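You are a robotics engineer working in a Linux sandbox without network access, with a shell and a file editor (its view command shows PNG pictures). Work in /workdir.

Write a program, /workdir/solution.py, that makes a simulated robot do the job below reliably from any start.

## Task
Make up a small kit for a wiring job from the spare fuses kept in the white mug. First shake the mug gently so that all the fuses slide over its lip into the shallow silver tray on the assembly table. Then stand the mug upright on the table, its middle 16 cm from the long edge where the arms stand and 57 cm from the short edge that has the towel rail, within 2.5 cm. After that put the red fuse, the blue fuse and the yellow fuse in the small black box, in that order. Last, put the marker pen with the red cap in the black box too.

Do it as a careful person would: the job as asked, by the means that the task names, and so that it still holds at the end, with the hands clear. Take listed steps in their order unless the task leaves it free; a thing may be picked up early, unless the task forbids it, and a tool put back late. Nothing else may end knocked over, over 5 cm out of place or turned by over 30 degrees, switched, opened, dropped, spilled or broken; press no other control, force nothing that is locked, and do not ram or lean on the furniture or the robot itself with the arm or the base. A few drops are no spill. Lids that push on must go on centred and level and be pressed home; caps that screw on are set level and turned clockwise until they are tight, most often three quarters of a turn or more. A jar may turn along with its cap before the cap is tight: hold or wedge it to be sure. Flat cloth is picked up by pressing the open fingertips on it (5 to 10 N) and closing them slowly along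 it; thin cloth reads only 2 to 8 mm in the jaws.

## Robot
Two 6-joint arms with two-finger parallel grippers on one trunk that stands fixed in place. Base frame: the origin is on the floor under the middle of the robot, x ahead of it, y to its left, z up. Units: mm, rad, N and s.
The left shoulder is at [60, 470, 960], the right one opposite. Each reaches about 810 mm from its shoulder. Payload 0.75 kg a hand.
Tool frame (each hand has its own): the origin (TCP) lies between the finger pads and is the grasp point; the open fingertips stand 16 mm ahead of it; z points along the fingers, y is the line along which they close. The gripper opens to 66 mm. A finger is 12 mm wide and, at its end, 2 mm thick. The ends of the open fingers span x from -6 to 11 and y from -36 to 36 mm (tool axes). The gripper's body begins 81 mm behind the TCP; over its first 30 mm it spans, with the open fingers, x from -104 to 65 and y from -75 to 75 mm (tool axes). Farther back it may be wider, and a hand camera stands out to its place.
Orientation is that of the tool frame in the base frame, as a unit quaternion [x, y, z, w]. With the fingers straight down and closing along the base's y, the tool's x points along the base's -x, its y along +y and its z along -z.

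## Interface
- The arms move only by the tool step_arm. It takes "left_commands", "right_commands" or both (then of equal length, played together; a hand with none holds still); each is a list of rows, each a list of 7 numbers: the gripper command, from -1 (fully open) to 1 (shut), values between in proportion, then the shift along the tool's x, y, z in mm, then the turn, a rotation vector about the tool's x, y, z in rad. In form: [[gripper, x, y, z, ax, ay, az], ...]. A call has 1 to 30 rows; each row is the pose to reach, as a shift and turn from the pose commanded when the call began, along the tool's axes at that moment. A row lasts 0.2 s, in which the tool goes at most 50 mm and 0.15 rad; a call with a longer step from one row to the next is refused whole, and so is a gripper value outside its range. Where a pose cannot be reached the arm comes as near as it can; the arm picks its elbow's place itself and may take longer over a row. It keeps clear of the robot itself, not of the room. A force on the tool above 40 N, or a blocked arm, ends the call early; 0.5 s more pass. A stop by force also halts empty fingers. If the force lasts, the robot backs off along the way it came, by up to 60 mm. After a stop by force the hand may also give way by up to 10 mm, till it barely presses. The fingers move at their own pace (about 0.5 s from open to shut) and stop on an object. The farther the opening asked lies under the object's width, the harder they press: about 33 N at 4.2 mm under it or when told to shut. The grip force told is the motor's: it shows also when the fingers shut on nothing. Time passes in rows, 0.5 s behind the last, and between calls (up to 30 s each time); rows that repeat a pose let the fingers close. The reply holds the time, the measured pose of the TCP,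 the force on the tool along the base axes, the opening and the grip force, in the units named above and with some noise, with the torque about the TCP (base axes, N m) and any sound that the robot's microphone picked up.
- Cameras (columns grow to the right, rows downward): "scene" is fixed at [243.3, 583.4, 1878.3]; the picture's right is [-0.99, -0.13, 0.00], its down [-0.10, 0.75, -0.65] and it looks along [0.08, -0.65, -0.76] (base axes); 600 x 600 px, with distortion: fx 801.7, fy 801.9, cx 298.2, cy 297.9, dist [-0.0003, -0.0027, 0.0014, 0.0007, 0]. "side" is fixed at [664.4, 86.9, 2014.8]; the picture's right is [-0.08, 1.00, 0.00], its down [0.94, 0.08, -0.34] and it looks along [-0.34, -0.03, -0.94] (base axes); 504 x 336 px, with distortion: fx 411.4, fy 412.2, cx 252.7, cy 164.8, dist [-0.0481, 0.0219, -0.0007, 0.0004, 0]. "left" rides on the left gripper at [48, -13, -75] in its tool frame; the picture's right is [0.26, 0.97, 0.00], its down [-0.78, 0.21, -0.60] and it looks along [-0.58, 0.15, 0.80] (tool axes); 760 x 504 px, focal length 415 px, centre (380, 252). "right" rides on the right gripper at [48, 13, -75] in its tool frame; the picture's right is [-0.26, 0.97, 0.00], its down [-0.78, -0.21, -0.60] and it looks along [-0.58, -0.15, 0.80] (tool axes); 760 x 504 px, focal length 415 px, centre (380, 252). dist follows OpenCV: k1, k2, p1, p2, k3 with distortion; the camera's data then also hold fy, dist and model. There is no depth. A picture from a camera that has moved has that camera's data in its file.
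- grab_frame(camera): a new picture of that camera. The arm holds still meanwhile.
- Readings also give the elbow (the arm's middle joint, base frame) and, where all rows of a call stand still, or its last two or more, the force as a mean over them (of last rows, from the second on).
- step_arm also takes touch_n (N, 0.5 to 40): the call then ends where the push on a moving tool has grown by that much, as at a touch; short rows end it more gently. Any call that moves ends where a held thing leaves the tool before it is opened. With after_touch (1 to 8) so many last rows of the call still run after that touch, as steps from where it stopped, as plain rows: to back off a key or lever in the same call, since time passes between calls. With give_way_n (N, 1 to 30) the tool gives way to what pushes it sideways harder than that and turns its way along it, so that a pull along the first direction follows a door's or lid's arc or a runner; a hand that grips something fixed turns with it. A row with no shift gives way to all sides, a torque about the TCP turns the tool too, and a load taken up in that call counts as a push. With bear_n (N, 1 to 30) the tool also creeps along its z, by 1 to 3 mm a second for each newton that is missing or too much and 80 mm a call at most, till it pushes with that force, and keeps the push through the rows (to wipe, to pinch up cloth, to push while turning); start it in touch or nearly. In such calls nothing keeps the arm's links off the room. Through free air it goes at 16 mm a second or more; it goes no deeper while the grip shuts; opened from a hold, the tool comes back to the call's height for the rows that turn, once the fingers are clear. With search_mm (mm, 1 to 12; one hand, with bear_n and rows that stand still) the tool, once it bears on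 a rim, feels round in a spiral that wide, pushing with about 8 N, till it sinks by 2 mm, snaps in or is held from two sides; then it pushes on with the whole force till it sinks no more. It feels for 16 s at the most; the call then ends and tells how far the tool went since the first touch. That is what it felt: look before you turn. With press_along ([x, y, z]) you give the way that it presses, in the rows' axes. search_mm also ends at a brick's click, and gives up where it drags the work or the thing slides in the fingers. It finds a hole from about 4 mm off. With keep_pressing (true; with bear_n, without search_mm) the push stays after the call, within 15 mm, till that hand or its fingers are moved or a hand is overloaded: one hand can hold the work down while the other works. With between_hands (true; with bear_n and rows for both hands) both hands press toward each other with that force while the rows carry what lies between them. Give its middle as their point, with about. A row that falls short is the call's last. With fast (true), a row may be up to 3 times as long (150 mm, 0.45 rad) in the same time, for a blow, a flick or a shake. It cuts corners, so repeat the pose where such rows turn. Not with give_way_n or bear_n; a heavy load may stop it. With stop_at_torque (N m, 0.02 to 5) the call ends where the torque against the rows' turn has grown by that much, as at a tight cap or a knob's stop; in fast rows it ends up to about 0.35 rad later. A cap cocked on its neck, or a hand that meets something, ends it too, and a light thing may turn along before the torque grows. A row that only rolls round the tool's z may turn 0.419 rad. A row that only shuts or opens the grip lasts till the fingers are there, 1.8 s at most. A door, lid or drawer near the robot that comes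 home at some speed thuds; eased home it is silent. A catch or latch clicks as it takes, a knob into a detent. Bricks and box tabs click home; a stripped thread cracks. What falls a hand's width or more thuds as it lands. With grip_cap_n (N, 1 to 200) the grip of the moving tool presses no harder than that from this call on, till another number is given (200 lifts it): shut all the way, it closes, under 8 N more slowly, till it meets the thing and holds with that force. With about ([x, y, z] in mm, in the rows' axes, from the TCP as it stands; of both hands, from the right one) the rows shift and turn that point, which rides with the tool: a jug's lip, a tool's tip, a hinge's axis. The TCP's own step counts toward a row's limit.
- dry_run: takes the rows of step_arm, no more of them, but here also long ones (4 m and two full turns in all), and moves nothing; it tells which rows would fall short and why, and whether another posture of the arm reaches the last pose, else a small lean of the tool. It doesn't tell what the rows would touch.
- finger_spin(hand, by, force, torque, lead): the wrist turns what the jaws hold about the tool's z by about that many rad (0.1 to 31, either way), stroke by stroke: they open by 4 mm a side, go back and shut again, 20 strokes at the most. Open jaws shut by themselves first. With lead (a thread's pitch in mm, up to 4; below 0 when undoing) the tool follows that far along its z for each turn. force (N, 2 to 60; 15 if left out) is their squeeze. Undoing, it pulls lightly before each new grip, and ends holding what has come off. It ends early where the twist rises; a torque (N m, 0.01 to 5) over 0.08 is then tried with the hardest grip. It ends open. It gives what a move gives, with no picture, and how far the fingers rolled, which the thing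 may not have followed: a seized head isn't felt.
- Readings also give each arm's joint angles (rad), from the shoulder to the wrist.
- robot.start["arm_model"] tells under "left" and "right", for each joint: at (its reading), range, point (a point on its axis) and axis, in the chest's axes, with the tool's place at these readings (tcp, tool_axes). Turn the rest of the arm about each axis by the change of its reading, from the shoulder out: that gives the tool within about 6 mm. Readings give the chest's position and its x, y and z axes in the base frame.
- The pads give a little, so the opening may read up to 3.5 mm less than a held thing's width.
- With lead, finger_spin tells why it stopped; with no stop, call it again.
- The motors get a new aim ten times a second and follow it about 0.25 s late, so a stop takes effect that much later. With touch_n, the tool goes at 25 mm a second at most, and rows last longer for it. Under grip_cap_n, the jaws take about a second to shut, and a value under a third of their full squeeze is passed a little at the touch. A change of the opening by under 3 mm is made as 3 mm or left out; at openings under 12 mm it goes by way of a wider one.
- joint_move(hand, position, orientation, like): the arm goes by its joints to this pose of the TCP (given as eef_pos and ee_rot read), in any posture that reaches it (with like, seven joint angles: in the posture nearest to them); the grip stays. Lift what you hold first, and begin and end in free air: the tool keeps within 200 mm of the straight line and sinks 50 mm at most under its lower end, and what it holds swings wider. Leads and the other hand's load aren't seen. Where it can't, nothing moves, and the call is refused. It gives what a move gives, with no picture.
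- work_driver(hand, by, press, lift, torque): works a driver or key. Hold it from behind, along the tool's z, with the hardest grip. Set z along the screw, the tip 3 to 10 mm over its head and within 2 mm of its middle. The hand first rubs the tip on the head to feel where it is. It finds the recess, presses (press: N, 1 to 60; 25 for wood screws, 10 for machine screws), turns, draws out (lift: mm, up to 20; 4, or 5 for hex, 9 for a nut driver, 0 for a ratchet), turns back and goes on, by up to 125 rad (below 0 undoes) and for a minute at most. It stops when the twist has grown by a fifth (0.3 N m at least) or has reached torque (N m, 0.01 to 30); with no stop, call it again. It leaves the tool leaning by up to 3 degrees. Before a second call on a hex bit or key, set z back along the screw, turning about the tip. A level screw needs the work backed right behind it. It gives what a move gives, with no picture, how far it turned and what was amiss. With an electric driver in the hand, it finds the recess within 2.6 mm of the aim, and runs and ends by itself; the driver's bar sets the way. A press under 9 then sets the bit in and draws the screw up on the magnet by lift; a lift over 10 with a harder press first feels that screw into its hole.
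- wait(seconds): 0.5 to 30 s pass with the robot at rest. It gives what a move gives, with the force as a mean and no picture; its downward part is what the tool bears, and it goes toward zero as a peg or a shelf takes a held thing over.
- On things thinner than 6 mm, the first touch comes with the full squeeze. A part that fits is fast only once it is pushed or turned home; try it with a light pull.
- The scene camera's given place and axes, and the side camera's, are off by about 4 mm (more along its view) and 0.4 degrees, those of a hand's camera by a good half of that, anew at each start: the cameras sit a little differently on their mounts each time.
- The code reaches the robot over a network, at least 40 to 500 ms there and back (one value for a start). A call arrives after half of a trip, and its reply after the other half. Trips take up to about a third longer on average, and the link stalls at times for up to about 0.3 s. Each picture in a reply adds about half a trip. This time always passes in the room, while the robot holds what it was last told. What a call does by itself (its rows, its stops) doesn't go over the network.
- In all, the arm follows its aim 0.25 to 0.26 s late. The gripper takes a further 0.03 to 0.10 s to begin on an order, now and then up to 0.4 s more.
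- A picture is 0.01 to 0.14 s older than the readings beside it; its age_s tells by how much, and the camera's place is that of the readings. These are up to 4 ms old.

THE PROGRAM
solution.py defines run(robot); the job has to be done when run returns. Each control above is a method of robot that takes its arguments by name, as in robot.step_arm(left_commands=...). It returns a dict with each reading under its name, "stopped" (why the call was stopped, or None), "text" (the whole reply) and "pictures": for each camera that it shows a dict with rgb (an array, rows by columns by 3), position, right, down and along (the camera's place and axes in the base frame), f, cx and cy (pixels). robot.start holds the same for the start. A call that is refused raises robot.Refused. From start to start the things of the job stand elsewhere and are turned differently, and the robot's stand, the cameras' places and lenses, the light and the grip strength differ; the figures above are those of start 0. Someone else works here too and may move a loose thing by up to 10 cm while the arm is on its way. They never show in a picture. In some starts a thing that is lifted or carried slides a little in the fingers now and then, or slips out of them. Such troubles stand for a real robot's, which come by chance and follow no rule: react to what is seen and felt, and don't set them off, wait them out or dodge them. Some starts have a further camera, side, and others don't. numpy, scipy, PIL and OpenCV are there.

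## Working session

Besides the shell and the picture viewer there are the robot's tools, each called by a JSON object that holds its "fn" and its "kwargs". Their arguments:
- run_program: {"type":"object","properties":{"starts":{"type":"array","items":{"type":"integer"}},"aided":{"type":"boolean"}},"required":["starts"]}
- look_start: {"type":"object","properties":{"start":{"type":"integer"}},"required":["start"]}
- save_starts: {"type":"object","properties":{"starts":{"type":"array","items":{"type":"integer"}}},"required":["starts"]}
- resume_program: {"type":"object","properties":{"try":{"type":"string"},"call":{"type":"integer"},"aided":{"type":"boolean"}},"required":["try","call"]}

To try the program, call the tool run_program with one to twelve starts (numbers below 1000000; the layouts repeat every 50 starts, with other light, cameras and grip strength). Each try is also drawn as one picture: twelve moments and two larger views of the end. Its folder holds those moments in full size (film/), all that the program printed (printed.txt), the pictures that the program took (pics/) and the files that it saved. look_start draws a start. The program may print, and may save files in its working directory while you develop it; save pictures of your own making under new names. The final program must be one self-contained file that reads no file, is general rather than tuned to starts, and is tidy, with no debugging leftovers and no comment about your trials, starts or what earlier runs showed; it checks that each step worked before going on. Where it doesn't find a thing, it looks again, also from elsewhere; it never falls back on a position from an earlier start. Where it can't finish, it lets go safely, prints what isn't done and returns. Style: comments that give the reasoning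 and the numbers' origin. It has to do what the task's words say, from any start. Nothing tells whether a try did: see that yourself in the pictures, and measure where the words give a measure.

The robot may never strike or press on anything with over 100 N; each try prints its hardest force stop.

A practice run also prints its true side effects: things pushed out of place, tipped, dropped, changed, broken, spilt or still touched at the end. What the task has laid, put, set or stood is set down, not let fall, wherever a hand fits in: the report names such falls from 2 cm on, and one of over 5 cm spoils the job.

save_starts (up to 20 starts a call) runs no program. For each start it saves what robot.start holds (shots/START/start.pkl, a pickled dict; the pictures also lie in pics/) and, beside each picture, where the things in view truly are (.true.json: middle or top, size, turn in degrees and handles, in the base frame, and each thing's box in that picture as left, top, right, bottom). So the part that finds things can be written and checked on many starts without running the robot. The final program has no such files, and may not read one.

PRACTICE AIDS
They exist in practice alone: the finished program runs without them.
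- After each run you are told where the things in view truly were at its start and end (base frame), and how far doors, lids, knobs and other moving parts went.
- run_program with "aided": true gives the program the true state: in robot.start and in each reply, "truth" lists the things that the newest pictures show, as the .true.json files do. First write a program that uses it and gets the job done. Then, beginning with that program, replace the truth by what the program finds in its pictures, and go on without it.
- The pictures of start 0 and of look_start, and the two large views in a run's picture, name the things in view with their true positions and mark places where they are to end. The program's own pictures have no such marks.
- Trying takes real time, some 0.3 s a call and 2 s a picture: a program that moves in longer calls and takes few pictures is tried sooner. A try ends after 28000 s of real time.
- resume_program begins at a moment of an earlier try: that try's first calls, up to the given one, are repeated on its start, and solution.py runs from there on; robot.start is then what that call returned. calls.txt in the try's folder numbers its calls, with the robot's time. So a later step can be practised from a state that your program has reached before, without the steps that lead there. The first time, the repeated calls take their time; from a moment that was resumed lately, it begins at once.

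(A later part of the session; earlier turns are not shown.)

```bash
cd /workdir && cat src/50_plans.py
```

```text
# ---------------------------------------------------------------------------------- planning

# A pose of the tool, to be reached along a straight line from the direction `back`.
Plan = namedtuple("Plan", "cost place axes back opening")

# Ways to hold loose things: the line to close along, the middle of the hold, its width and its cost.
HOLDS = {**dict.fromkeys(FUSES, [((1, 0, 0), (0, 0, 0), 29, 0), ((0, 1, 0), (0, BLADE / 2, 0), 32, 0.7),
                                 ((0, 0, 1), (0, 0, 0), 8, 0)]),
         "pen": [((0, 1, 0), (0, 0, 0), 18, 0)]}
PAD = np.array([3.2, 0.0, 12.0])              # the middle of the last 8 mm of the pads (tool frame)


class Planner:
    """Chooses poses and paths for an arm among these solids. After a setback, `variety` adds random
    costs, so that the next go differs from the last."""

    def __init__(self, arm, solids, variety=0.0):
        self.arm, self.solids, self.variety = arm, solids, variety

    def cheapest(self, places, axes, cost, opening, back=UP, stops=(0, 8, 20, 45, 80), room=0.0):
        """The best of these poses, counting the worst that is met at the stops on the way back."""
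        back, points = np.broadcast_to(back, places.shape), np.vstack([hand_points(opening), self.arm.load_points()])
        cost = cost + self.variety * RANDOM.random(len(places))
        cost = cost + np.max([strain(self.arm.joints(places + stop * back, axes)) for stop in stops], axis=0)
        best = Plan(np.inf, *[None] * 4)
        for few in np.array_split(np.argsort(cost), len(cost) // 300 + 1):
            if cost[few[0]] >= best.cost:
                break
            total = cost[few] + np.max([crowding(self.solids, points, places[few] + stop * back[few], axes[few], room)
                                        for stop in stops], axis=0)
            i = few[total.argmin()]
            best = min(best, Plan(total.min(), places[i], axes[i], back[i], opening), key=lambda plan: plan.cost)
        return best

    def path_cost(self, joints, room):
        """The cost of each path in [path, step, joint]."""
        steps = joints.reshape(-1, 6)
        cost = strain(steps) + crowding(self.solids, self.arm.points(), *self.arm.poses(steps), room)
        cost = cost.reshape(joints.shape[:2])
        return cost.max(axis=1) + 3 * cost.mean(axis=1)

    def route(self, place, axes):
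        """A path in joint angles to a pose, lifted from the shoulder as far as things are in the way."""
        share, rises = np.linspace(0, 1, 25)[:, None], np.array([0, 0.07, 0.15, 0.25, 0.4])
        path = self.arm.at + share ** 2 * (3 - 2 * share) * (self.arm.joints(place, axes) - self.arm.at)
        paths = path + np.multiply.outer(rises, np.sin(np.pi * share) * [0, -1, 0, 0, 0, 0])
        return paths[np.argmin(self.path_cost(paths, 15) + 4 * rises), 1:]

    def viewpoint(self, target, distance, slant):
        """A pose that shows the target over the fingertips, seen at about `slant` from the vertical."""
        ray = np.array([0, -0.2, 0.98]) @ self.arm.eye_axes
        turn, pitch, spin = grid(range(-60, 61, 15), range(30, 121, 6), range(-90, 91, 30)).T * DEGREE
        axes = tool_axes(heading_of(target - self.arm.shoulder) + turn, pitch) @ rot(np.outer(spin, UP))
        cost = ((np.arccos(-(axes @ ray)[:, 2]) - slant) / 0.25) ** 2 + turn ** 2 + spin ** 2
        return self.cheapest(target - axes @ (self.arm.eye + distance * ray), axes, cost, OPEN, stops=[0], room=25)

    def grasp(self, name, fit):
        """Fingertips astride a fuse or the pen, as deep as its underside. A leaning tool reaches
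        farther; tight jaws, a skew or a hold off the middle get past walls and neighbours."""
        (centre, frame), plans = pose_of(name, fit), []
        bottom = (centre + outline(name) @ frame.T)[:, 2].min()
        for line_of_hold, middle, width, price in HOLDS[name]:
            closing, middle = frame @ line_of_hold, centre + frame @ middle
            slope = np.arcsin(closing[2])
            if abs(slope) > 50 * DEGREE:
                continue
            flip, skew, lean, slide, follow = grid((-90, 90), range(-14, 15, 7), range(-60, 61, 10), (-5, 0, 5),
                                                   (0, 1) if abs(slope) > 0.1 else [0]).T
            heading = heading_of(closing) + (flip + skew) * DEGREE
            axes = (rot(np.outer(follow * slope, flat(heading_of(closing) - np.pi / 2)))
                    @ tool_axes(heading, (90 - lean) * DEGREE))
            places = middle + slide[:, None] * tool_axes(heading, 0)[..., 2] - axes @ PAD
            tips = (axes[:, 2] @ finger_corners(width, [0]).reshape(-1, 3).T).min(axis=1)
            places[:, 2] = max(bottom, middle[2] - abs(closing[2]) * width / 2 - 8) - tips
            cost = price + (skew / 12) ** 2 + (lean / 35) ** 2 + (slide / 7) ** 2 + ((1 - follow) * slope / 0.25) ** 2
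            back = (UP - axes[..., 2]) / length(UP - axes[..., 2])[:, None]
            plans += [self.cheapest(places, axes, cost + tight, width + 2 * clearance, back)
                      for clearance, tight in ((8, 0), (4, 1))]
        return min(plans, key=lambda plan: plan.cost)

    def fingertip(self, fit, shift):
        """Shut fingertips on top of a fuse, where they can draw it along by `shift`."""
        turn, lean = grid(range(-90, 91, 15), range(0, 61, 10)).T
        axes = tool_axes(heading_of(fit.place - self.arm.shoulder) + turn * DEGREE, (90 - lean) * DEGREE)
        places = fit.place + UP * FUSE_BODY[2] / 2 - axes @ (7, 0, 16)
        cost = (lean / 35) ** 2 + crowding(self.solids, hand_points(0), places + shift, axes)
        return self.cheapest(places, axes, cost, 0, UP)

    def drop(self, name, fit, toward):
        """A pose that lays what is held on the floor of the tray or the box, rather near `toward`."""
        arm, floor = self.arm, fit.place + FLOOR * UP
        if arm.held == "pen":    # longer than the box: 42 degrees leave it 5 mm to each wall
            turn, dip = grid((-138, -42, 42, 138), range(-12, 13, 4)).T
            places, axes = arm.holding_at(floor, rot(np.outer(fit.heading + turn * DEGREE, UP)) @ rot(np.outer(dip * DEGREE, [0, 1, 0])))
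            cost = (dip / 5) ** 2
        else:
            x, y, turn, lean = grid(range(-36, 37, 9), range(-36, 37, 9), range(-105, 106, 15), range(0, 61, 15)).T
            axes = tool_axes(heading_of(floor - arm.shoulder) + turn * DEGREE, (90 - lean) * DEGREE)
            spots = floor + np.c_[x, y, 0 * x] @ rot(fit.heading * UP).T
            places = spots - axes @ arm.grip[0]
            cost = 8 * (1 - (axes @ arm.grip[1])[:, 2, 2] ** 2) + length(spots - toward) / 40
            cost += 100 * ~is_inside(name, fit, spots, -20)
        lowest = np.vstack([arm.load_points(), finger_corners(arm.width, [0]).reshape(-1, 3)])
        places[:, 2] = floor[2] - (axes[:, 2] @ lowest.T).min(axis=1)
        cost += 0.2 * length(arm.joints(places, axes) - arm.at)
        return self.cheapest(places, axes, cost, arm.width + 8, room=0 if arm.held == "pen" else 7)

    def handle(self, mug):
        """One finger through the mug's handle and one outside it, so that the lip stays free and a
        mug that slides still hangs on a finger."""
        side, pitch = grid((-90, 90), (24, 30, 38, 46)).T * DEGREE
        axes = tool_axes(mug.heading + side, pitch)
        places = mug.place + 73 * flat(mug.heading) + 56 * UP - 2 * axes[..., 2]
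        return self.cheapest(places, axes, (pitch / DEGREE - 30) ** 2 / 100, 28, -axes[..., 2])

    def pour(self, stance, tray):
        """The stances from which to shake the mug over the tray, coming from `stance`.

        The lip hangs 28 mm short of the tray's middle, since the fuses slide on by about as much,
        and goes to and fro along the tray, so that they don't land in a heap.
        """
        way, spin = grid(stance[2] / DEGREE + np.arange(-120, 121, 10), range(-30, 31, 10)).T * DEGREE
        lips = tray.place - 28 * tool_axes(way, 0)[..., 2]
        stances = np.stack([np.c_[(lips + (-1) ** i * 22 * flat(tray.heading))[:, :2], way, spin, np.full(len(way), tilt)]
                            for i, tilt in enumerate(SHAKE_TILTS)], axis=1)
        path = np.concatenate([np.linspace(stance, stances[:, 0], 10, axis=1), stances[:, 1:]], axis=1)
        joints = self.arm.joints(*self.arm.holding_at(*mug_poses(path.reshape(-1, 5)))).reshape(len(way), -1, 6)
        cost = (self.path_cost(joints, 0) + 20 * (abs(np.diff(joints, axis=1)).max(axis=(1, 2)) > 0.8)
                + (spin / 0.4) ** 2 + 2 * np.sin(way - tray.heading) ** 2)
        return stances[cost.argmin()], cost.min()


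# The mug's wall is level at 90 degrees, and by 130 even a fuse that doesn't hop slides down it.
SHAKE_TILTS = np.array([84, 98, 106, 114, 122, 130]) * DEGREE


def mug_poses(stances):
    """Poses of the mug for stances, which are rows of: x and y of the lip's lowest point, the heading
    to pour along, the handle's turn from the top, and the tilt. The mug stays just over the tray's rim."""
    x, y, way, spin, tilt = np.transpose(stances)
    axes = tool_axes(way, tilt - np.pi / 2)
    height = TABLE + TRAY_SIZE[2] + 12 + MUG_HEIGHT * np.maximum(np.cos(tilt), 0) + 15 * ramp(tilt, 1.6, 1.2)
    return np.c_[x, y, height] - axes @ (MUG_RADIUS, 0, MUG_HEIGHT), axes @ rot(np.outer(np.pi + spin, UP))


def upright_stance(place, heading):
    return np.r_[(place - MUG_RADIUS * flat(heading))[:2], wrap(heading - np.pi), 0, 0]
```

```bash
cd /workdir && cat src/60_job.py
```

```text
# ----------------------------------------------------------------------------------- the job

FROM_LONG_EDGE, FROM_SHORT_EDGE = 160.0, 570.0
FOUND = 0.68    # true fits have a quality of 0.75 and more, chance ones stay near 0.5
# How far a hand's camera stands from a thing to find it, and how slanted it looks. The mug shows its
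# handle best from aside; into the tray and the box one looks as steeply as the arm can.
SIGHTS = {"mug": (260, 43 * DEGREE), "tray": (260, 10 * DEGREE), "box": (260, 0), "pen": (250, 20 * DEGREE)}


class Job:
    """The left hand works the mug, the right hand fills the box.

    Each step is written as one go that starts from whatever state it finds and returns True once it
    has seen its result; `persist` repeats it after a setback.
    """

    def __init__(self, robot):
        self.robot = robot
        self.left, self.right = self.arms = Arm(robot, "left"), Arm(robot, "right")
        self.things = {}           # the latest fit of everything that has been seen
        self.setbacks = 0          # within the present step
        self.tried = []            # the ways in which that step has gone at a fuse
        self.stance = None         # of the mug in the hand
        self.mug_goal = None       # the pose that it is to be set down in

    def persist(self, step, goes=14):
        self.setbacks, self.tried, troubled = 0, [], False
        for _ in range(goes):
            try:
                if troubled:
                    self.recover()
                troubled = False
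                if step():
                    return True
            except (Setback, self.robot.Refused) as trouble:
                print("Setback:", trouble)
                self.setbacks, troubled = self.setbacks + 1, True
        return False

    def recover(self):
        """Takes stock of what each hand still holds, and gets it out from among things."""
        for arm in self.arms:
            arm.set_opening(arm.opening, arm.force)
            if arm.held and arm.width < 3:
                place, axes = arm.load_pose()
                self.things[arm.held] = Fit(np.r_[place[:2], self.things[arm.held].place[2]], heading_of(axes[:, 0]))
                arm.held = None
            if not arm.held and arm.opening == 0 and arm.width >= 3:
                arm.set_opening(arm.width + 10)
            arm.withdraw()

    # Moving about

    def planner(self, arm, without=()):
        other = self.left if arm is self.right else self.right
        solids = hand_solids(other.place, other.axes)
        for name, fit in self.things.items():
            if name in PARTS and name not in (*without, arm.held, other.held):
                solids += solids_of(name, *pose_of(name, fit))
        return Planner(arm, solids, min(self.setbacks, 4))

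    def travel(self, arm, place, axes):
        if length(place - arm.place) > 15 or length(rotvec(arm.axes.T @ axes)) > 0.1:
            arm.follow(self.planner(arm).route(place, axes), 20 if arm.held else 35)

    def park(self, *arms):
        """In front of its shoulder and well over the table, a hand hides nothing from the fixed cameras."""
        for arm in arms:
            self.travel(arm, np.r_[300, arm.shoulder[1], TABLE + 240], tool_axes(0, np.pi / 2))

    def steer(self, arm, name, plan, stations):
        """Closes in on a planned pose at a thing, and returns that pose as corrected at each station."""
        place, axes = plan.place, plan.axes
        self.travel(arm, place + stations[0] * plan.back, axes)
        if not arm.held:
            arm.set_opening(plan.opening)
        arm.way_out = place + stations[0] * plan.back, axes
        for station, doubt in zip(stations, (1, 0.4)):
            arm.settle(place + station * plan.back, axes, 4 * doubt)
            view, last = arm.look(), self.things[name]
            if arm.held == "pen":
                load = place + axes @ arm.grip[0], axes @ arm.grip[1]
                self.check_grip(arm, view)
                place, axes = arm.holding_at(*load)
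            fit = refine(self.masked(view, name), name, last, 9 * doubt, 6 * DEGREE * doubt,
                         lift=1 + 4 * doubt, tilt=(5 if name in FUSES else 2.5) * DEGREE * doubt)
            if fit.quality < FOUND or fit.seen < 0.2 or length(fit.place - last.place) > 30:
                raise Setback(f"the {name} isn't where it was")
            turn = rot((fit.heading - last.heading) * UP)
            place, axes, self.things[name] = fit.place + turn @ (place - last.place), turn @ axes, fit
        arm.settle(place + stations[-1] * plan.back, axes)
        return place, axes

    # Finding things

    def masked(self, view, name):
        """The view with all that may hide this thing covered."""
        for arm in self.arms:
            if arm.held:
                view.cover(arm.place + arm.load_points() @ arm.axes.T)
        for container in SIZES if name in LOOSE else ():
            hide_walls(view, container, self.things[container])
        return view

    def view_from(self, arm, target, distance, slant):
        plan = self.planner(arm).viewpoint(target, distance, slant)
        self.travel(arm, plan.place, plan.axes)
        if not arm.held and arm.opening < OPEN:
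            arm.set_opening(OPEN)
        return arm.look()

    def fixed_views(self):
        self.park(*self.arms)
        for camera in ("scene", "side"):
            if camera in self.robot.start["pictures"]:
                yield View(self.robot.grab_frame(camera=camera)["pictures"][camera])

    def sweep(self):
        """Views of the table's near strip from the hands, one after the other."""
        for arm, y in ((self.right, -350), (self.right, -150), (self.right, 50), (self.left, 250)):
            self.park(*(other for other in self.arms if other is not arm))
            yield self.view_from(arm, np.array([self.things["edge"].place[0] + 130, y, TABLE]), 380, 25 * DEGREE)

    def pick_out(self, view, name, places):
        """Notes where among these places a thing is, and tells whether it was there at all."""
        pixels = view.pixels(places)
        places = places[((pixels > 0) & (pixels < view.open.shape[::-1])).all(axis=1)]
        if len(places):
            headings = np.arange(0, 180 if name in SIZES else 360, 10 if name != "mug" else 20) * DEGREE
            fit = search(self.masked(view, name), name, places, headings)
            if fit.quality > FOUND and fit.seen > 0.3:
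                self.things[name] = fit
                return True
        return False

    def survey(self, *names):
        """Finds things anywhere on the near half of the table."""
        places = self.things["edge"].place + grid(range(0, 400, 8), range(-640, 500, 8), [0])
        for view in chain(self.fixed_views(), self.sweep()):
            names = [name for name in names if not self.pick_out(view, name, places + (name == "pen") * 9 * UP)]
            if not names:
                return
        raise Setback(f"can't find the {names[0]}")

    def spot(self, view, name):
        """Finds a thing within the 10 cm that someone may have moved it since it was last seen."""
        return self.pick_out(view, name, self.things[name].place + grid(range(-128, 129, 8), range(-128, 129, 8), [0]))

    def locate(self, arm, name):
        """Finds a thing with a hand's camera, and returns a view that has it in the middle."""
        for _ in range(3):
            last = self.things[name]
            view = self.view_from(arm, last.place, *SIGHTS[name])
            if not self.spot(view, name):
                self.survey(name)
            elif length(self.things[name].place - last.place) < 40:
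                return view
        raise Setback(f"can't get a good look at the {name}")

    def fuses_in(self, view, container):
        """The names of the fuses that show in the tray or the box; their fits are noted."""
        fit, names = self.things[container], []
        view.level(fit.tilt)
        hide_walls(view, container, fit)
        for name in FUSES:
            fuse = find_fuse(view, name, fit.place[2] + FLOOR, lambda points: is_inside(container, fit, points, 8))
            if fuse and fuse.quality > FOUND:
                self.things[name] = fuse
                names.append(name)
        return names

    def check_grip(self, arm, view):
        """Measures how the mug or the pen sits in the fingers: it droops, and it may slide."""
        name, (place, axes) = arm.held, arm.load_pose()
        guess = fit_of(place, axes)
        if name == "mug":
            guess = guess._replace(place=arm.place + rot(-guess.tilt) @ (place - arm.place))
        fit = refine(view, name, guess, 5, 4 * DEGREE, 4, 12 * DEGREE)
        if fit.quality > 0.5:
            arm.take_on(name, *(pose_of(name, fit) if name == "pen" else apparent_pose(arm.place, fit)))

    def get_bearings(self):
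        """Finds the table's two edges and the things on it."""
        self.things["edge"] = edge = max(map(find_long_edge, self.fixed_views()), key=lambda fit: fit.quality)
        self.survey("mug", "tray", "box", "pen")
        # No fixed camera shows the corner with the towel rail well; it lies about ahead of the left shoulder.
        along = flat(edge.heading + np.pi / 2)
        above = edge.place + (self.left.shoulder[1] + (90, -90, 250)[self.setbacks % 3]) * along
        self.travel(self.left, above + (10, 0, 240), tool_axes(20 * DEGREE, np.pi / 2))
        corner = search(self.left.look(), "corner", above + grid(range(-40, 41, 5), range(-120, 341, 5), [0]),
                        edge.heading + np.arange(-4, 5, 2) * DEGREE)
        if corner.quality < FOUND:
            raise Setback("can't find the table's corner")
        self.travel(self.left, corner.place + (10, -10, 60), tool_axes(45 * DEGREE, np.pi / 2))
        self.things["corner"] = corner = refine(self.left.look(), "corner", corner, 8, 4 * DEGREE, 4)
        return corner.quality > FOUND

    # The mug

    def mug_shift(self):
        """How far the mug has to move. Each distance is a difference within one camera, whose errors
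        thus drop out: the fixed one shows the long edge, and the left hand's has seen the corner."""
        self.survey("mug", "tray")
        edge, seen = self.things["edge"], self.things["mug"]
        self.locate(self.left, "mug")
        mug, out, along = self.things["mug"], flat(edge.heading), flat(edge.heading + np.pi / 2)
        shift = ((FROM_LONG_EDGE - (seen.place - edge.place) @ out) * out
                 + ((self.things["corner"].place - mug.place) @ along - FROM_SHORT_EDGE) * along)
        # With its handle, the mug's middle lies 19 mm off its axis; this aim suits both. Part of the
        # 25 mm allowed may be spent on keeping clear of the tray.
        shift -= 8 * flat(mug.heading)
        offsets = grid(range(-12, 13, 3), range(-12, 13, 3), [0])
        cost = crowding(solids_of("tray", *pose_of("tray", self.things["tray"])), outline("mug"),
                        seen.place + shift + offsets, np.eye(3), room=12)
        return shift + offsets[np.argmin(cost + (length(offsets) / 8) ** 2)]

    def take_mug(self, shift):
        """Lifts the mug by its handle, to be set down again `shift` away."""
        arm = self.left
        plan = self.planner(arm, ["mug"]).handle(self.things["mug"])
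        place, axes = self.steer(arm, "mug", plan, (80, 40))
        if arm.press(place, axes) > 10:
            raise Setback("a finger didn't get through the handle")
        arm.set_opening(0)
        if not 5 < arm.width < 18:    # the handle is 9 to 12 mm thick
            raise Setback("the fingers missed the handle")
        mug = self.things["mug"]
        seen, leaning = apparent_pose(arm.place, mug)
        arm.take_on("mug", seen, leaning)
        self.mug_goal, self.stance = (seen + shift, leaning), upright_stance(mug.place, mug.heading)
        arm.way_out = None
        arm.line(arm.place + 60 * UP, axes, 6)
        self.check_grip(arm, arm.look())

    def swing_mug(self, stance, pace, **options):
        stances = np.linspace(self.stance, stance, 25)[1:]
        self.left.follow(self.left.joints(*self.left.holding_at(*mug_poses(stances))), pace, **options)
        self.stance = stance

    def pour(self):
        """Shakes the mug out over the tray, while the right hand's camera watches the tray."""
        arm = self.left
        if not arm.held:
            self.take_mug(self.mug_shift())
        watching, stances, stage = None, None, 0
        while stage < len(SHAKE_TILTS):
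            view = self.view_from(self.right, self.things["tray"].place, 350, 45 * DEGREE) if watching is None else self.right.look()
            if not self.spot(view, "tray"):
                raise Setback("lost sight of the tray")
            if watching is None or length((self.things["tray"].place - watching.place)[:2]) > 15:
                watching = self.things["tray"]
                stances, cost = self.planner(arm).pour(self.stance, watching)
                self.swing_mug(np.r_[self.stance[:4], min(self.stance[4], SHAKE_TILTS[0])], 12)
                self.swing_mug(stances[0], 12)
                stage = 1
            else:
                self.swing_mug(stances[stage], 4, wobble=6 * flat(stances[stage, 2]))
                stage += 1
        self.swing_mug(np.r_[self.stance[:4], SHAKE_TILTS[0]], 12)
        self.swing_mug(upright_stance(self.mug_goal[0], heading_of(self.mug_goal[1][:, 0])), 12)
        # A fuse that still doesn't show after a second shaking isn't in the mug either.
        self.tried.append("shaken")
        return len(self.fuses_in(self.locate(self.right, "tray"), "tray")) == len(FUSES) or len(self.tried) > 1

    def stand_mug(self):
        """Sets the mug down at its place, or checks that it stands there."""
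        arm = self.left
        if not arm.held:
            shift = self.mug_shift()
            if length(shift) < 12:
                return True
            self.take_mug(shift)
        self.swing_mug(upright_stance(self.mug_goal[0], heading_of(self.mug_goal[1][:, 0])), 12)
        self.check_grip(arm, arm.look())
        place, axes = arm.holding_at(*self.mug_goal)
        arm.settle(place + 40 * UP, axes)
        arm.way_out = place + 50 * UP, axes
        if arm.press(place - 8 * UP, axes) > 24:
            self.mug_goal = self.mug_goal[0] + 8 * flat(heading_of(place - self.things["tray"].place)), self.mug_goal[1]
            raise Setback("something is in the mug's way")
        arm.set_opening(0, force=4, rows=6)    # a slack grip lets it settle on its foot
        self.things["mug"] = Fit(np.r_[arm.load_pose()[0][:2], TABLE], heading_of(self.mug_goal[1][:, 0]))
        arm.held, arm.way_out = None, (arm.place - 80 * axes[:, 2], axes)
        arm.set_opening(24)
        arm.withdraw()
        return False

    # The box

    def take(self, arm, name, plan):
        """Lifts a fuse or the pen."""
        place, axes = self.steer(arm, name, plan, (70, 30))
        if arm.press(place - 2 * plan.back, axes) > 12:
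            raise Setback(f"a finger landed beside the {name} on something else")
        arm.set_opening(0, force=25 if name == "pen" else 15, rows=6)
        if not plan.opening - 24 < arm.width < plan.opening - 3 or arm.width < 3:
            raise Setback(f"the fingers missed the {name}")
        arm.take_on(name, *pose_of(name, self.things[name]))
        arm.withdraw()
        if arm.width < 3:
            raise Setback(f"the {name} slipped out")

    def put(self, arm, container):
        """Lays what the hand holds on the floor of the tray or the box."""
        name = arm.held
        if self.setbacks and self.tried[-1:] == ["put"]:
            self.locate(arm, container)
        self.tried.append("put")
        fit = self.things[container]
        plan = self.planner(arm).drop(container, fit, self.right.shoulder if container == "tray" else fit.place)
        rim = SIZES[container][2] - FLOOR
        place, axes = self.steer(arm, container, plan, (rim + 40, rim + 14))
        if arm.press(place - 3 * UP, axes) > 22:    # more than two fuses high
            raise Setback(f"the {name} didn't get down into the {container}")
        self.things[name], arm.held = fit_of(*arm.load_pose()), None
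        self.tried.append("let go")
        arm.set_opening(plan.opening)
        arm.withdraw()

    def draw_out(self, arm, name, plan, shift):
        """Draws a fuse away from the walls under the shut fingertips."""
        place, axes = self.steer(arm, name, plan, (70, 30))
        arm.press(place - 5 * UP, axes)
        arm.line(np.r_[(arm.place + shift)[:2], arm.place[2] - 3], axes, 4)
        arm.withdraw()

    def fetch_fuse(self, name):
        """Takes this fuse; or, if it lies badly, does what makes it easiest to take next time."""
        lying = self.fuses_in(self.locate(self.right, "tray"), "tray")
        if name not in lying:
            top = max(lying, key=lambda other: self.things[other].place[2], default=None)
            if top and self.things[top].place[2] > self.things["tray"].place[2] + FLOOR + FUSE_BODY[2]:
                name = top    # it may lie under that one
            else:
                self.find_lost(name)
        fit, ways = self.things[name], []
        for arm, detour in ((self.right, 0), (self.left, 6)):
            self.park(self.left)
            planner = self.planner(arm)
            plan = planner.grasp(name, fit)
            covered = [other for other in lying if 3 < (self.things[other].place - fit.place)[2]
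                       and length((self.things[other].place - fit.place)[:2]) < 25]
            ways.append((plan.cost + detour + 10 * len(covered), "take", arm, name, plan))
            if name not in lying or (ways[0][0] < 6 and not self.tried):
                continue
            for other in set(lying) - {name}:
                if length(self.things[other].place - fit.place) < 60:
                    plan, after = planner.grasp(other, self.things[other]), self.planner(self.right, [other]).grasp(name, fit)
                    ways.append((plan.cost + after.cost + detour + 4, "take", arm, other, plan))
            shift = 30 * flat(heading_of(self.things["tray"].place - fit.place))
            plan = self.planner(arm, [name]).fingertip(fit, shift)
            ways.append((plan.cost + detour + 9, "draw", arm, name, plan, shift))
        _, action, arm, *details = way = min(ways, key=lambda way: way[0] + 4 * self.tried.count(way[1:4]))
        self.tried.append(way[1:4])
        if arm is self.left:
            self.park(self.right)
        (self.take if action == "take" else self.draw_out)(arm, *details)

    def find_lost(self, name):
        """Looks for a fuse on the table: first where it was last known, then all along."""
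        def is_free(points):
            out = (points - self.things["edge"].place) @ flat(self.things["edge"].heading)
            return (out > -10) & (out < 300) & ~is_inside("box", self.things["box"], points)

        last = self.things.get(name, self.things["tray"])
        for view in chain([self.view_from(self.right, last.place, 300, 20 * DEGREE)], self.sweep()):
            place, axes = pose_of("pen", self.things["pen"])
            view.cover(place + outline("pen") @ axes.T, 12)
            fit = find_fuse(view, name, TABLE, is_free)
            if fit and fit.quality > FOUND:
                self.things[name] = fit
                return
        raise Setback(f"can't find the {name}")

    def box_up(self, name):
        """Puts a fuse or the pen in the box, or checks that it is there."""
        for arm in self.arms:
            if arm.held:
                self.put(arm, "box" if arm is self.right and arm.held == name else "tray")
                return False
        self.park(self.left)
        if name in self.fuses_in(self.locate(self.right, "box"), "box"):
            return True
        if name in FUSES:
            self.fetch_fuse(name)
            return False
        self.locate(self.right, name)
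        box, (place, axes) = self.things["box"], pose_of(name, self.things[name])
        ends = place + np.outer((-1, 1), axes[:, 0]) * PEN_SIZE[0] / 2
        if is_inside("box", box, ends, 6).all() and ends[:, 2].max() < box.place[2] + BOX_SIZE[2] - 9:
            return True
        self.take(self.right, name, self.planner(self.right).grasp(name, self.things[name]))
        return False

    def clear_away(self):
        """Sets down whatever is still held, and takes both hands back."""
        self.recover()
        for arm in self.arms:
            if arm.held == "mug":
                self.stand_mug()
            elif arm.held:
                arm.press(np.r_[arm.place[:2], TABLE], arm.axes)
                arm.held, arm.way_out = None, (arm.place + 80 * UP, arm.axes)
                arm.set_opening(arm.width + 10)
                arm.withdraw()
        self.park(*self.arms)
        return True


def run(robot):
    job = Job(robot)
    steps = [("find the table's edges and the things", job.get_bearings),
             ("shake the fuses into the tray", job.pour),
             ("stand the mug at its place", job.stand_mug),
             *[(f"put the {name} in the box", partial(job.box_up, name)) for name in LOOSE],
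             ("check that the mug still stands at its place", job.stand_mug)]
    while steps and job.persist(steps[0][1]):
        steps.pop(0)
    job.persist(job.clear_away, goes=3)
    print("Not done: " + "; ".join(what for what, _ in steps) if steps else "All done.")
```

```bash
cd /workdir && cat dev/spy.py dev/build.sh dev/lg.sh dev/fm.py dev/t_plan.py dev/lib.py; ls runs/014_start2 | head -30; ls runs/014_start2 | wc -l
```

```text
# ======================= DEV ONLY =======================
import pickle as _pk, time as _tm, builtins as _bi, traceback as _tb
np.set_printoptions(precision=1, suppress=True, linewidth=250)
_S = dict(T={}, depth=0, clock=0, n=0, log=[], txt=None, setbacks=[], ind=0)
def _say(*a):
    if _S['txt'] is None: _S['txt'] = open('log.txt', 'w')
    _bi.print('%6.1f' % _S['clock'], ' ' * _S['ind'], *a, file=_S['txt'], flush=True)
def print(*a):
    _say('PRINT', *a); _bi.print('%.0f' % _S['clock'], *[str(x)[:110] for x in a])
def _truth(items):
    T = _S['T']; fs = []
    for o in items:
        n = o['name'] if o['name'] != 'parts tray' else ('tray' if o['size'][2] < 40 else 'box')
        n = 'pen' if n == 'marker pen' else n
        if n == 'fuse': fs.append(o); continue
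        if n in ('tray', 'box', 'pen', 'mug') and n in T and n not in [a.held for a in _S['job'].arms] and n not in _S.get('was', ()):
            if np.abs(np.subtract(T[n]['centre'], o['centre'])).max() > 3: _say('MOVED', n, T[n]['centre'], T[n]['yaw'], '->', o['centre'], o['yaw'], o['tilt'])
        T[n] = o
    T['fuses'] = fs; _S['was'] = [a.held for a in _S['job'].arms] if 'job' in _S else []
def _true_fit(n, near=None):
    T = _S['T']
    if n == 'corner' and 'assembly table' in T:
        top = T['assembly table']['top']; return Fit(np.array([top[0] - 412, top[1] + 923, 920.]), 0.), 0
    if n in FUSES:
        if not T.get('fuses'): return None
        c = near.place + 6 * near.axes[:, 1]; o = min(T['fuses'], key=lambda o: length(o['centre'] - c))
        return Fit(np.array(o['centre']) - 6 * near.axes[:, 1], np.radians(o['yaw'])), o['tilt']
    if n not in T: return None
    o = T[n]; a = np.radians(o['yaw']); c = np.array(o['centre'], float)
    if n == 'mug': c -= 19 * flat(a)
    return Fit(np.array([c[0], c[1], c[2] if n == 'pen' else c[2] - o['size'][2] / 2]), a), o['tilt']
class _Spy:
    def __init__(s, r): s.r = r; s.start = r.start; s.Refused = r.Refused; s.calls = 0
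    def step_arm(s, **k):
        r = s.r.step_arm(**k); _S['clock'] = r['clock']; s.calls += 1
        h = 'left' if 'left_commands' in k else 'right'
        extra = [l for l in r['text'].split('\n') if not l.startswith(('left', 'right', 'chest', 'clock', 'stopped', 'truth'))]
        _say('.%d' % s.calls, h[0], len(k[h + '_commands']), np.array(r[h + '_eef_pos']), 'F', np.round(r[h + '_contact_force']), 'w', r[h + '_width'], r[h + '_grasp_force'], r['stopped'] or '', extra or '')
        return r
    def grab_frame(s, camera):
        r = s.r.grab_frame(camera=camera); s.calls += 1
        if 'truth' in r: _truth(r['truth'])
        _say('.%d' % s.calls, 'PIC', camera)
        return r
def _draw(view, name, fit, path):
    im = np.ascontiguousarray(view.rgb[..., ::-1]).copy()
    cs, _ = cv2.findContours(view.open, cv2.RETR_LIST, cv2.CHAIN_APPROX_SIMPLE); cv2.drawContours(im, cs, -1, (255, 0, 255), 1)
    R = fit.axes; o = fit.place if name in LOOSE else view.pivot + rot(fit.tilt) @ (fit.place - view.pivot)
    for m in SHAPES[name]:
        P = o + R @ m[:3]; t = R @ m[3:6]; c = P - view.eye
        if (R @ m[6:9]) @ c > 0 or m[10]: continue
        s = np.cross(t, c); d = length(s); s /= d; r = m[9]
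        P = P + np.cross(t, s) * r * r / d + s * r * np.sqrt(max(0, 1 - r * r / d / d))
        if (P - view.eye) @ view.axes[2] < 5: continue
        a, b = (np.clip(view.pixels(np.array([P - 1.2 * t, P + 1.2 * t])) - 0.5, -3000, 3000) * 16).astype(int)
        cv2.line(im, tuple(a), tuple(b), (0, 255, 0), 1, cv2.LINE_AA, 4)
    cv2.putText(im, path + ' %s q%.2f' % (name, fit.quality), (4, 20), 0, 0.7, (0, 255, 255), 2)
    cv2.imwrite(path + '.jpg', im)
def _wrap_fit(f):
    def g(view, name, *a, **k):
        _S['depth'] += 1; t = _tm.process_time()
        try: fit = f(view, name, *a, **k)
        finally: _S['depth'] -= 1
        if _S['depth'] == 0:
            if fit is None: _say('   ', f.__name__, name, None); return fit
            _S['n'] += 1; tf = _true_fit(name, fit)
            per = np.pi / 2 if name in FUSES else 2 * np.pi if name == 'mug' else np.pi
            err = 'ERR %s yaw %.1f ttilt %d' % (fit.place - tf[0].place, np.degrees(wrap(fit.heading - tf[0].heading, per)), tf[1]) if tf else ''
            _say('   #%d' % _S['n'], f.__name__, name, fit.place, 'h %.0f' % np.degrees(fit.heading), 'tilt', np.degrees(fit.tilt[:2]), 'q %.2f seen %.2f' % (fit.quality, fit.seen), err, '%.1fs' % (_tm.process_time() - t))
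            _draw(view, name, fit, 'f%03d' % _S['n'])
            _S['log'].append(dict(n=_S['n'], f=f.__name__, name=name, png=cv2.imencode('.png', view.rgb)[1] if view is not _S.get('lastview') else None, open=np.packbits(view.open), eye=view.eye, axes=view.axes, focal=view.focal, middle=view.middle,
                                  pivot=view.pivot, on_hand=view.on_hand, fit=tuple(fit), args=[tuple(x) if isinstance(x, Fit) else x for x in a if not callable(x) and not (isinstance(x, np.ndarray) and x.size > 500)], kw=k, T=dict(_S['T']),
                                  things={n: tuple(x) for n, x in _S['job'].things.items()}))
            _S['lastview'] = view
        return fit
    return g
refine, search, find_fuse = map(_wrap_fit, (refine, search, find_fuse))
def _short(x):
    if isinstance(x, Arm): return x.side
    if isinstance(x, Plan): return 'Plan(%.1f at %s h %.0f p %.0f open %.0f)' % (x.cost, x.place, np.degrees(heading_of(x.axes[:, 1])) - 90, np.degrees(np.arcsin(np.clip(-x.axes[2, 2], -1, 1))), x.opening)
    if isinstance(x, (View, Fit)): return '_'
    if isinstance(x, (tuple, list)): return ' '.join(map(_short, x))
    if isinstance(x, np.ndarray) and x.ndim > 1: return '[]'
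    if isinstance(x, float): return '%.1f' % x
    return str(x)
def _wrap(cls, n, enter=True):
    f = getattr(cls, n)
    def g(s, *a, **k):
        if enter: _say(n, _short(a))
        _S['ind'] += 1
        try: r = f(s, *a, **k)
        finally: _S['ind'] -= 1
        if r is not None and n not in ('locate', 'view_from'): _say(n, '=', _short(r), ('| off %s' % (s.place - a[0])) if n == 'press' else '')
        if n == 'settle': _say('settled', s.place - a[0], '%.1f' % np.degrees(length(rotvec(s.axes.T @ a[1]))), np.round(s.trail * 1000).astype(int).tolist())
        if n == 'take_mug' or n == 'check_grip' or (n == 'swing_mug'):
            arm = s.left if n != 'check_grip' else a[0]
            if arm.held: p, R = arm.load_pose(); _say('   LOAD', arm.held, p + (R @ [19, 0, 47.5] if arm.held == 'mug' else 0), 'tilt %.1f' % np.degrees(np.arccos(R[2, 2])), 'true(last pic)', {k: _S['T'].get(arm.held, {}).get(k) for k in ('centre', 'tilt', 'yaw')})
        if n == 'fuses_in': _say('   TRUE fuses', [(o['centre'], o['yaw'], o['tilt']) for o in _S['T'].get('fuses', [])])
        return r
    setattr(cls, n, g)
for _n in 'recover steer survey locate fuses_in check_grip get_bearings mug_shift take_mug swing_mug pour stand_mug take put draw_out fetch_fuse find_lost box_up clear_away'.split(): _wrap(Job, _n)
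for _n in 'grasp drop fingertip handle pour viewpoint'.split(): _wrap(Planner, _n, False)
for _n in 'press settle'.split(): _wrap(Arm, _n, False)
_init = Job.__init__
def _init2(s, robot): _init(s, robot); _S['job'] = s
Job.__init__ = _init2
_run = run
def run(robot):
    if 'truth' in robot.start: _truth(robot.start['truth'])
    t = _tm.process_time()
    try: _run(_Spy(robot))
    except Exception: _say(_tb.format_exc()); _bi.print(_tb.format_exc()[-400:])
    finally:
        _pk.dump(_S['log'], open('fits.pkl', 'wb'))
        m, c = _true_fit('mug'), _true_fit('corner')
        if m and c: print('RESULT mug axis', (m[0].place - c[0].place - [160, -570, 0])[:2], 'cpu %.0f' % (_tm.process_time() - t))
#!/bin/bash
# build.sh [dev]
cd /workdir; cat src/*.py > solution.py; [ "$1" = dev ] && cat dev/spy.py >> solution.py; python -c "import ast;ast.parse(open('/workdir/solution.py').read())" && wc -l solution.py
#!/bin/bash
# lg.sh run from to [all]
awk -v a=${2:-0} -v b=${3:-99999} '$1+0>=a && $1+0<=b' /workdir/runs/$1/log.txt | { [ -n "$4" ] && cat || grep -v -E '^ *[0-9.]+ +\.[0-9]+ (l|r|PIC)|viewpoint =|locate |settled|survey '; } | sed -E 's/ +/ /g; s/\[ /[/g' | cut -c1-${W:-200}
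import sys,cv2,numpy as np
# fm.py cols scale run n n n ... [run n ...]   (n:z = zoom x2 round the fit)
cols,sc=int(sys.argv[1]),float(sys.argv[2]); ims=[]
for a in sys.argv[3:]:
    if 'start' in a: run=a; continue
    im=cv2.imread(f'/workdir/runs/{run}/f{int(a.split(":")[0]):03d}.jpg')
    if ':' in a:
        g=(im[...,1]>200)&(im[...,0]<90)&(im[...,2]<90); g[:30]=0; ys,xs=np.nonzero(g); c=np.clip([int(np.median(xs)),int(np.median(ys))],[190,126],[im.shape[1]-190,im.shape[0]-126]) if len(xs) else (380,252)
        top=im[:28,:400].copy(); im=cv2.resize(im[c[1]-126:c[1]+126,c[0]-190:c[0]+190],None,fx=2,fy=2,interpolation=cv2.INTER_CUBIC); im[:28,:400]=top
    ims.append(cv2.resize(im,None,fx=sc*min(1,504/im.shape[0]),fy=sc*min(1,504/im.shape[0]),interpolation=cv2.INTER_AREA))
H=max(i.shape[0] for i in ims);W=max(i.shape[1] for i in ims)
M=np.zeros((H*((len(ims)+cols-1)//cols),W*cols,3),np.uint8)
for k,i in enumerate(ims): M[k//cols*H:k//cols*H+i.shape[0],k%cols*W:k%cols*W+i.shape[1]]=i
cv2.imwrite('/workdir/v/a.png',M)
from lib import *
class R: pass
def setup(s):
    r=R(); r.start=pickle.load(open(f'/workdir/shots/{s}/start.pkl','rb')); T=load(s); c=true_corner(T)
    th={n:true_fit(T,n) for n in('mug','tray','box','pen')}; th['edge']=Fit(np.array([c[0],0,920.]),0.)
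    return Arm(r,'left'),Arm(r,'right'),th
def sol(th,wo=()): return [x for n,f in th.items() if n not in wo for x in solids_of(n,*pose_of(n,f))]
def put(a,p): a.place,a.axes=p.place,p.axes; a.at=a.joints(p.place,p.axes)
def hp(p): z=p.axes[:,2]; return '%.1f h%4.0f p%3.0f'%(p.cost,np.degrees(heading_of(z)),np.degrees(np.arcsin(-z[2])))
def slant(a,p): return np.degrees(np.arccos(-(p.axes@(np.array([0,-.2,.98])@a.eye_axes))[2]))
if __name__=='__main__':
  for s in eval(sys.argv[1]):
    t0=time.time(); L,Rr,th=setup(s); o='%2d'%s
    for a,n,d,sl in((L,'mug',260,43),(Rr,'tray',350,45),(Rr,'tray',260,10),(Rr,'box',260,0),(Rr,'pen',250,20)):
        p=Planner(a,sol(th)).viewpoint(th[n].place,d,sl*DEGREE); o+=' %s %.1f/%2.0f'%(n[0],p.cost,slant(a,p))
    p=Planner(L,sol(th,['mug'])).handle(th['mug']); o+=' | handle '+hp(p); put(L,p); L.width=10
    m=th['mug']; D=rot(np.cross(UP,-flat(m.heading))*12*DEGREE); L.take_on('mug',p.place+D@(m.place-p.place),D@m.axes)
    st,c=Planner(L,sol(th,['mug'])).pour(upright_stance(m.place,m.heading),th['tray']); o+=' | pour %.1f way %4.0f spin %3.0f rel %3.0f'%(c,*np.degrees(st[0,2:4]),np.degrees(wrap(st[0,2]-th['tray'].heading,np.pi)))
    p=Planner(Rr,sol(th)).grasp('pen',th['pen']); o+=' | pen '+hp(p); put(Rr,p); Rr.width=16; Rr.take_on('pen',*pose_of('pen',th['pen']))
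    p=Planner(Rr,sol(th,['pen'])).drop('box',th['box'],th['box'].place); o+=' drop '+hp(p)
    print(o,'%.1fs'%(time.time()-t0),flush=True)
import glob,sys,pickle,time,cv2,numpy as np
sys.path.insert(0,'/workdir/dev')
from data import *
from tr import load
from mont import mont
np.set_printoptions(precision=1,suppress=True,linewidth=200)
for _f in sorted(glob.glob('/workdir/src/*.py')): exec(compile(open(_f).read(),_f,'exec'))
def true_fit(T,n):
    o=T['marker pen' if n=='pen' else n]; a=np.radians(o['yaw']); c=np.array(o['centre'],float)
    if n=='mug': c-=19*flat(a)
    return Fit(np.array([c[0],c[1],c[2] if n=='pen' else 920.]),a)
def true_corner(T):
    top=T['assembly table']['top']; return np.array([top[0]-412,top[1]+923,920.])
def canvas(view,sc=1):
    im=np.ascontiguousarray(view.rgb[...,::-1]).copy()
    cs,_=cv2.findContours(view.open,cv2.RETR_LIST,cv2.CHAIN_APPROX_SIMPLE); cv2.drawContours(im,cs,-1,(255,0,255),1)
    return im if sc==1 else cv2.resize(im,None,fx=sc,fy=sc,interpolation=cv2.INTER_CUBIC)
def draw(view,name,fit,im=None,col=(0,255,0),sc=1):
    marks=SHAPES[name]
    if im is None: im=canvas(view,sc)
    R=rot(fit.tilt)@rot(fit.heading*UP); o=fit.place if name=='pen' or name in FUSES else view.pivot+rot(fit.tilt)@(fit.place-view.pivot)
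    for m in marks:
        P=o+R@m[:3];t=R@m[3:6];c=P-view.eye
        if (R@m[6:9])@c>0: continue
        s=np.cross(t,c);d=np.linalg.norm(s);s/=d;r=m[9]
        P=P+np.cross(t,s)*r*r/d+s*r*np.sqrt(max(0,1-r*r/d/d))
        if (P-view.eye)@view.axes[2]<5: continue
        a,b=(np.clip(view.pixels(np.array([P-1.5*t,P+1.5*t]))*sc-0.5,-3000,3000)*16).astype(int)
        if m[10]==0: cv2.line(im,tuple(a),tuple(b),col,1,cv2.LINE_AA,4)
        elif name not in FUSES: cv2.circle(im,tuple((a+b)//2),24,(255,128,0),-1,cv2.LINE_AA,4)
    return im
_M={}
def view_of(e,at=None):
    p=pic(e); h=hand(e)
    if h:
        key=(e['run'],e['cam'])
        if key not in _M:
            st=[x for x in entries(e['run']) if x['cam']==e['cam'] and hand(x)[2]>60][:3]
            _M[key]=max((mount_error(pic(x),*hand(x)) for x in st),key=lambda x:x[1])[0]
        p['position']=p['position']-h[1]@_M[key]
        if at is not None:
            Q=at[1]@h[1].T; p['position']=at[0]+Q@(p['position']-h[0])
            for k in('right','down','along'): p[k]=Q@p[k]
            h=(*at,h[2])
    return View(p,h)
def fs(f,t=None):
    return (f'err {f.place-t.place} yaw {np.degrees(wrap(f.heading-t.heading)):5.1f}' if t else f'at {f.place} {np.degrees(f.heading):.0f}')+f' tilt {np.degrees(f.tilt[:2])} q {f.quality:.2f} seen {f.seen:.2f} s {f.score:.2f}'
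calls.txt
f001.jpg
f002.jpg
f003.jpg
f004.jpg
f005.jpg
f006.jpg
f007.jpg
f008.jpg
f009.jpg
f010.jpg
f011.jpg
f012.jpg
f013.jpg
f014.jpg
f015.jpg
f016.jpg
f017.jpg
f018.jpg
f019.jpg
f020.jpg
f021.jpg
f022.jpg
f023.jpg
f024.jpg
f025.jpg
f026.jpg
f027.jpg
f028.jpg
f029.jpg
153
```

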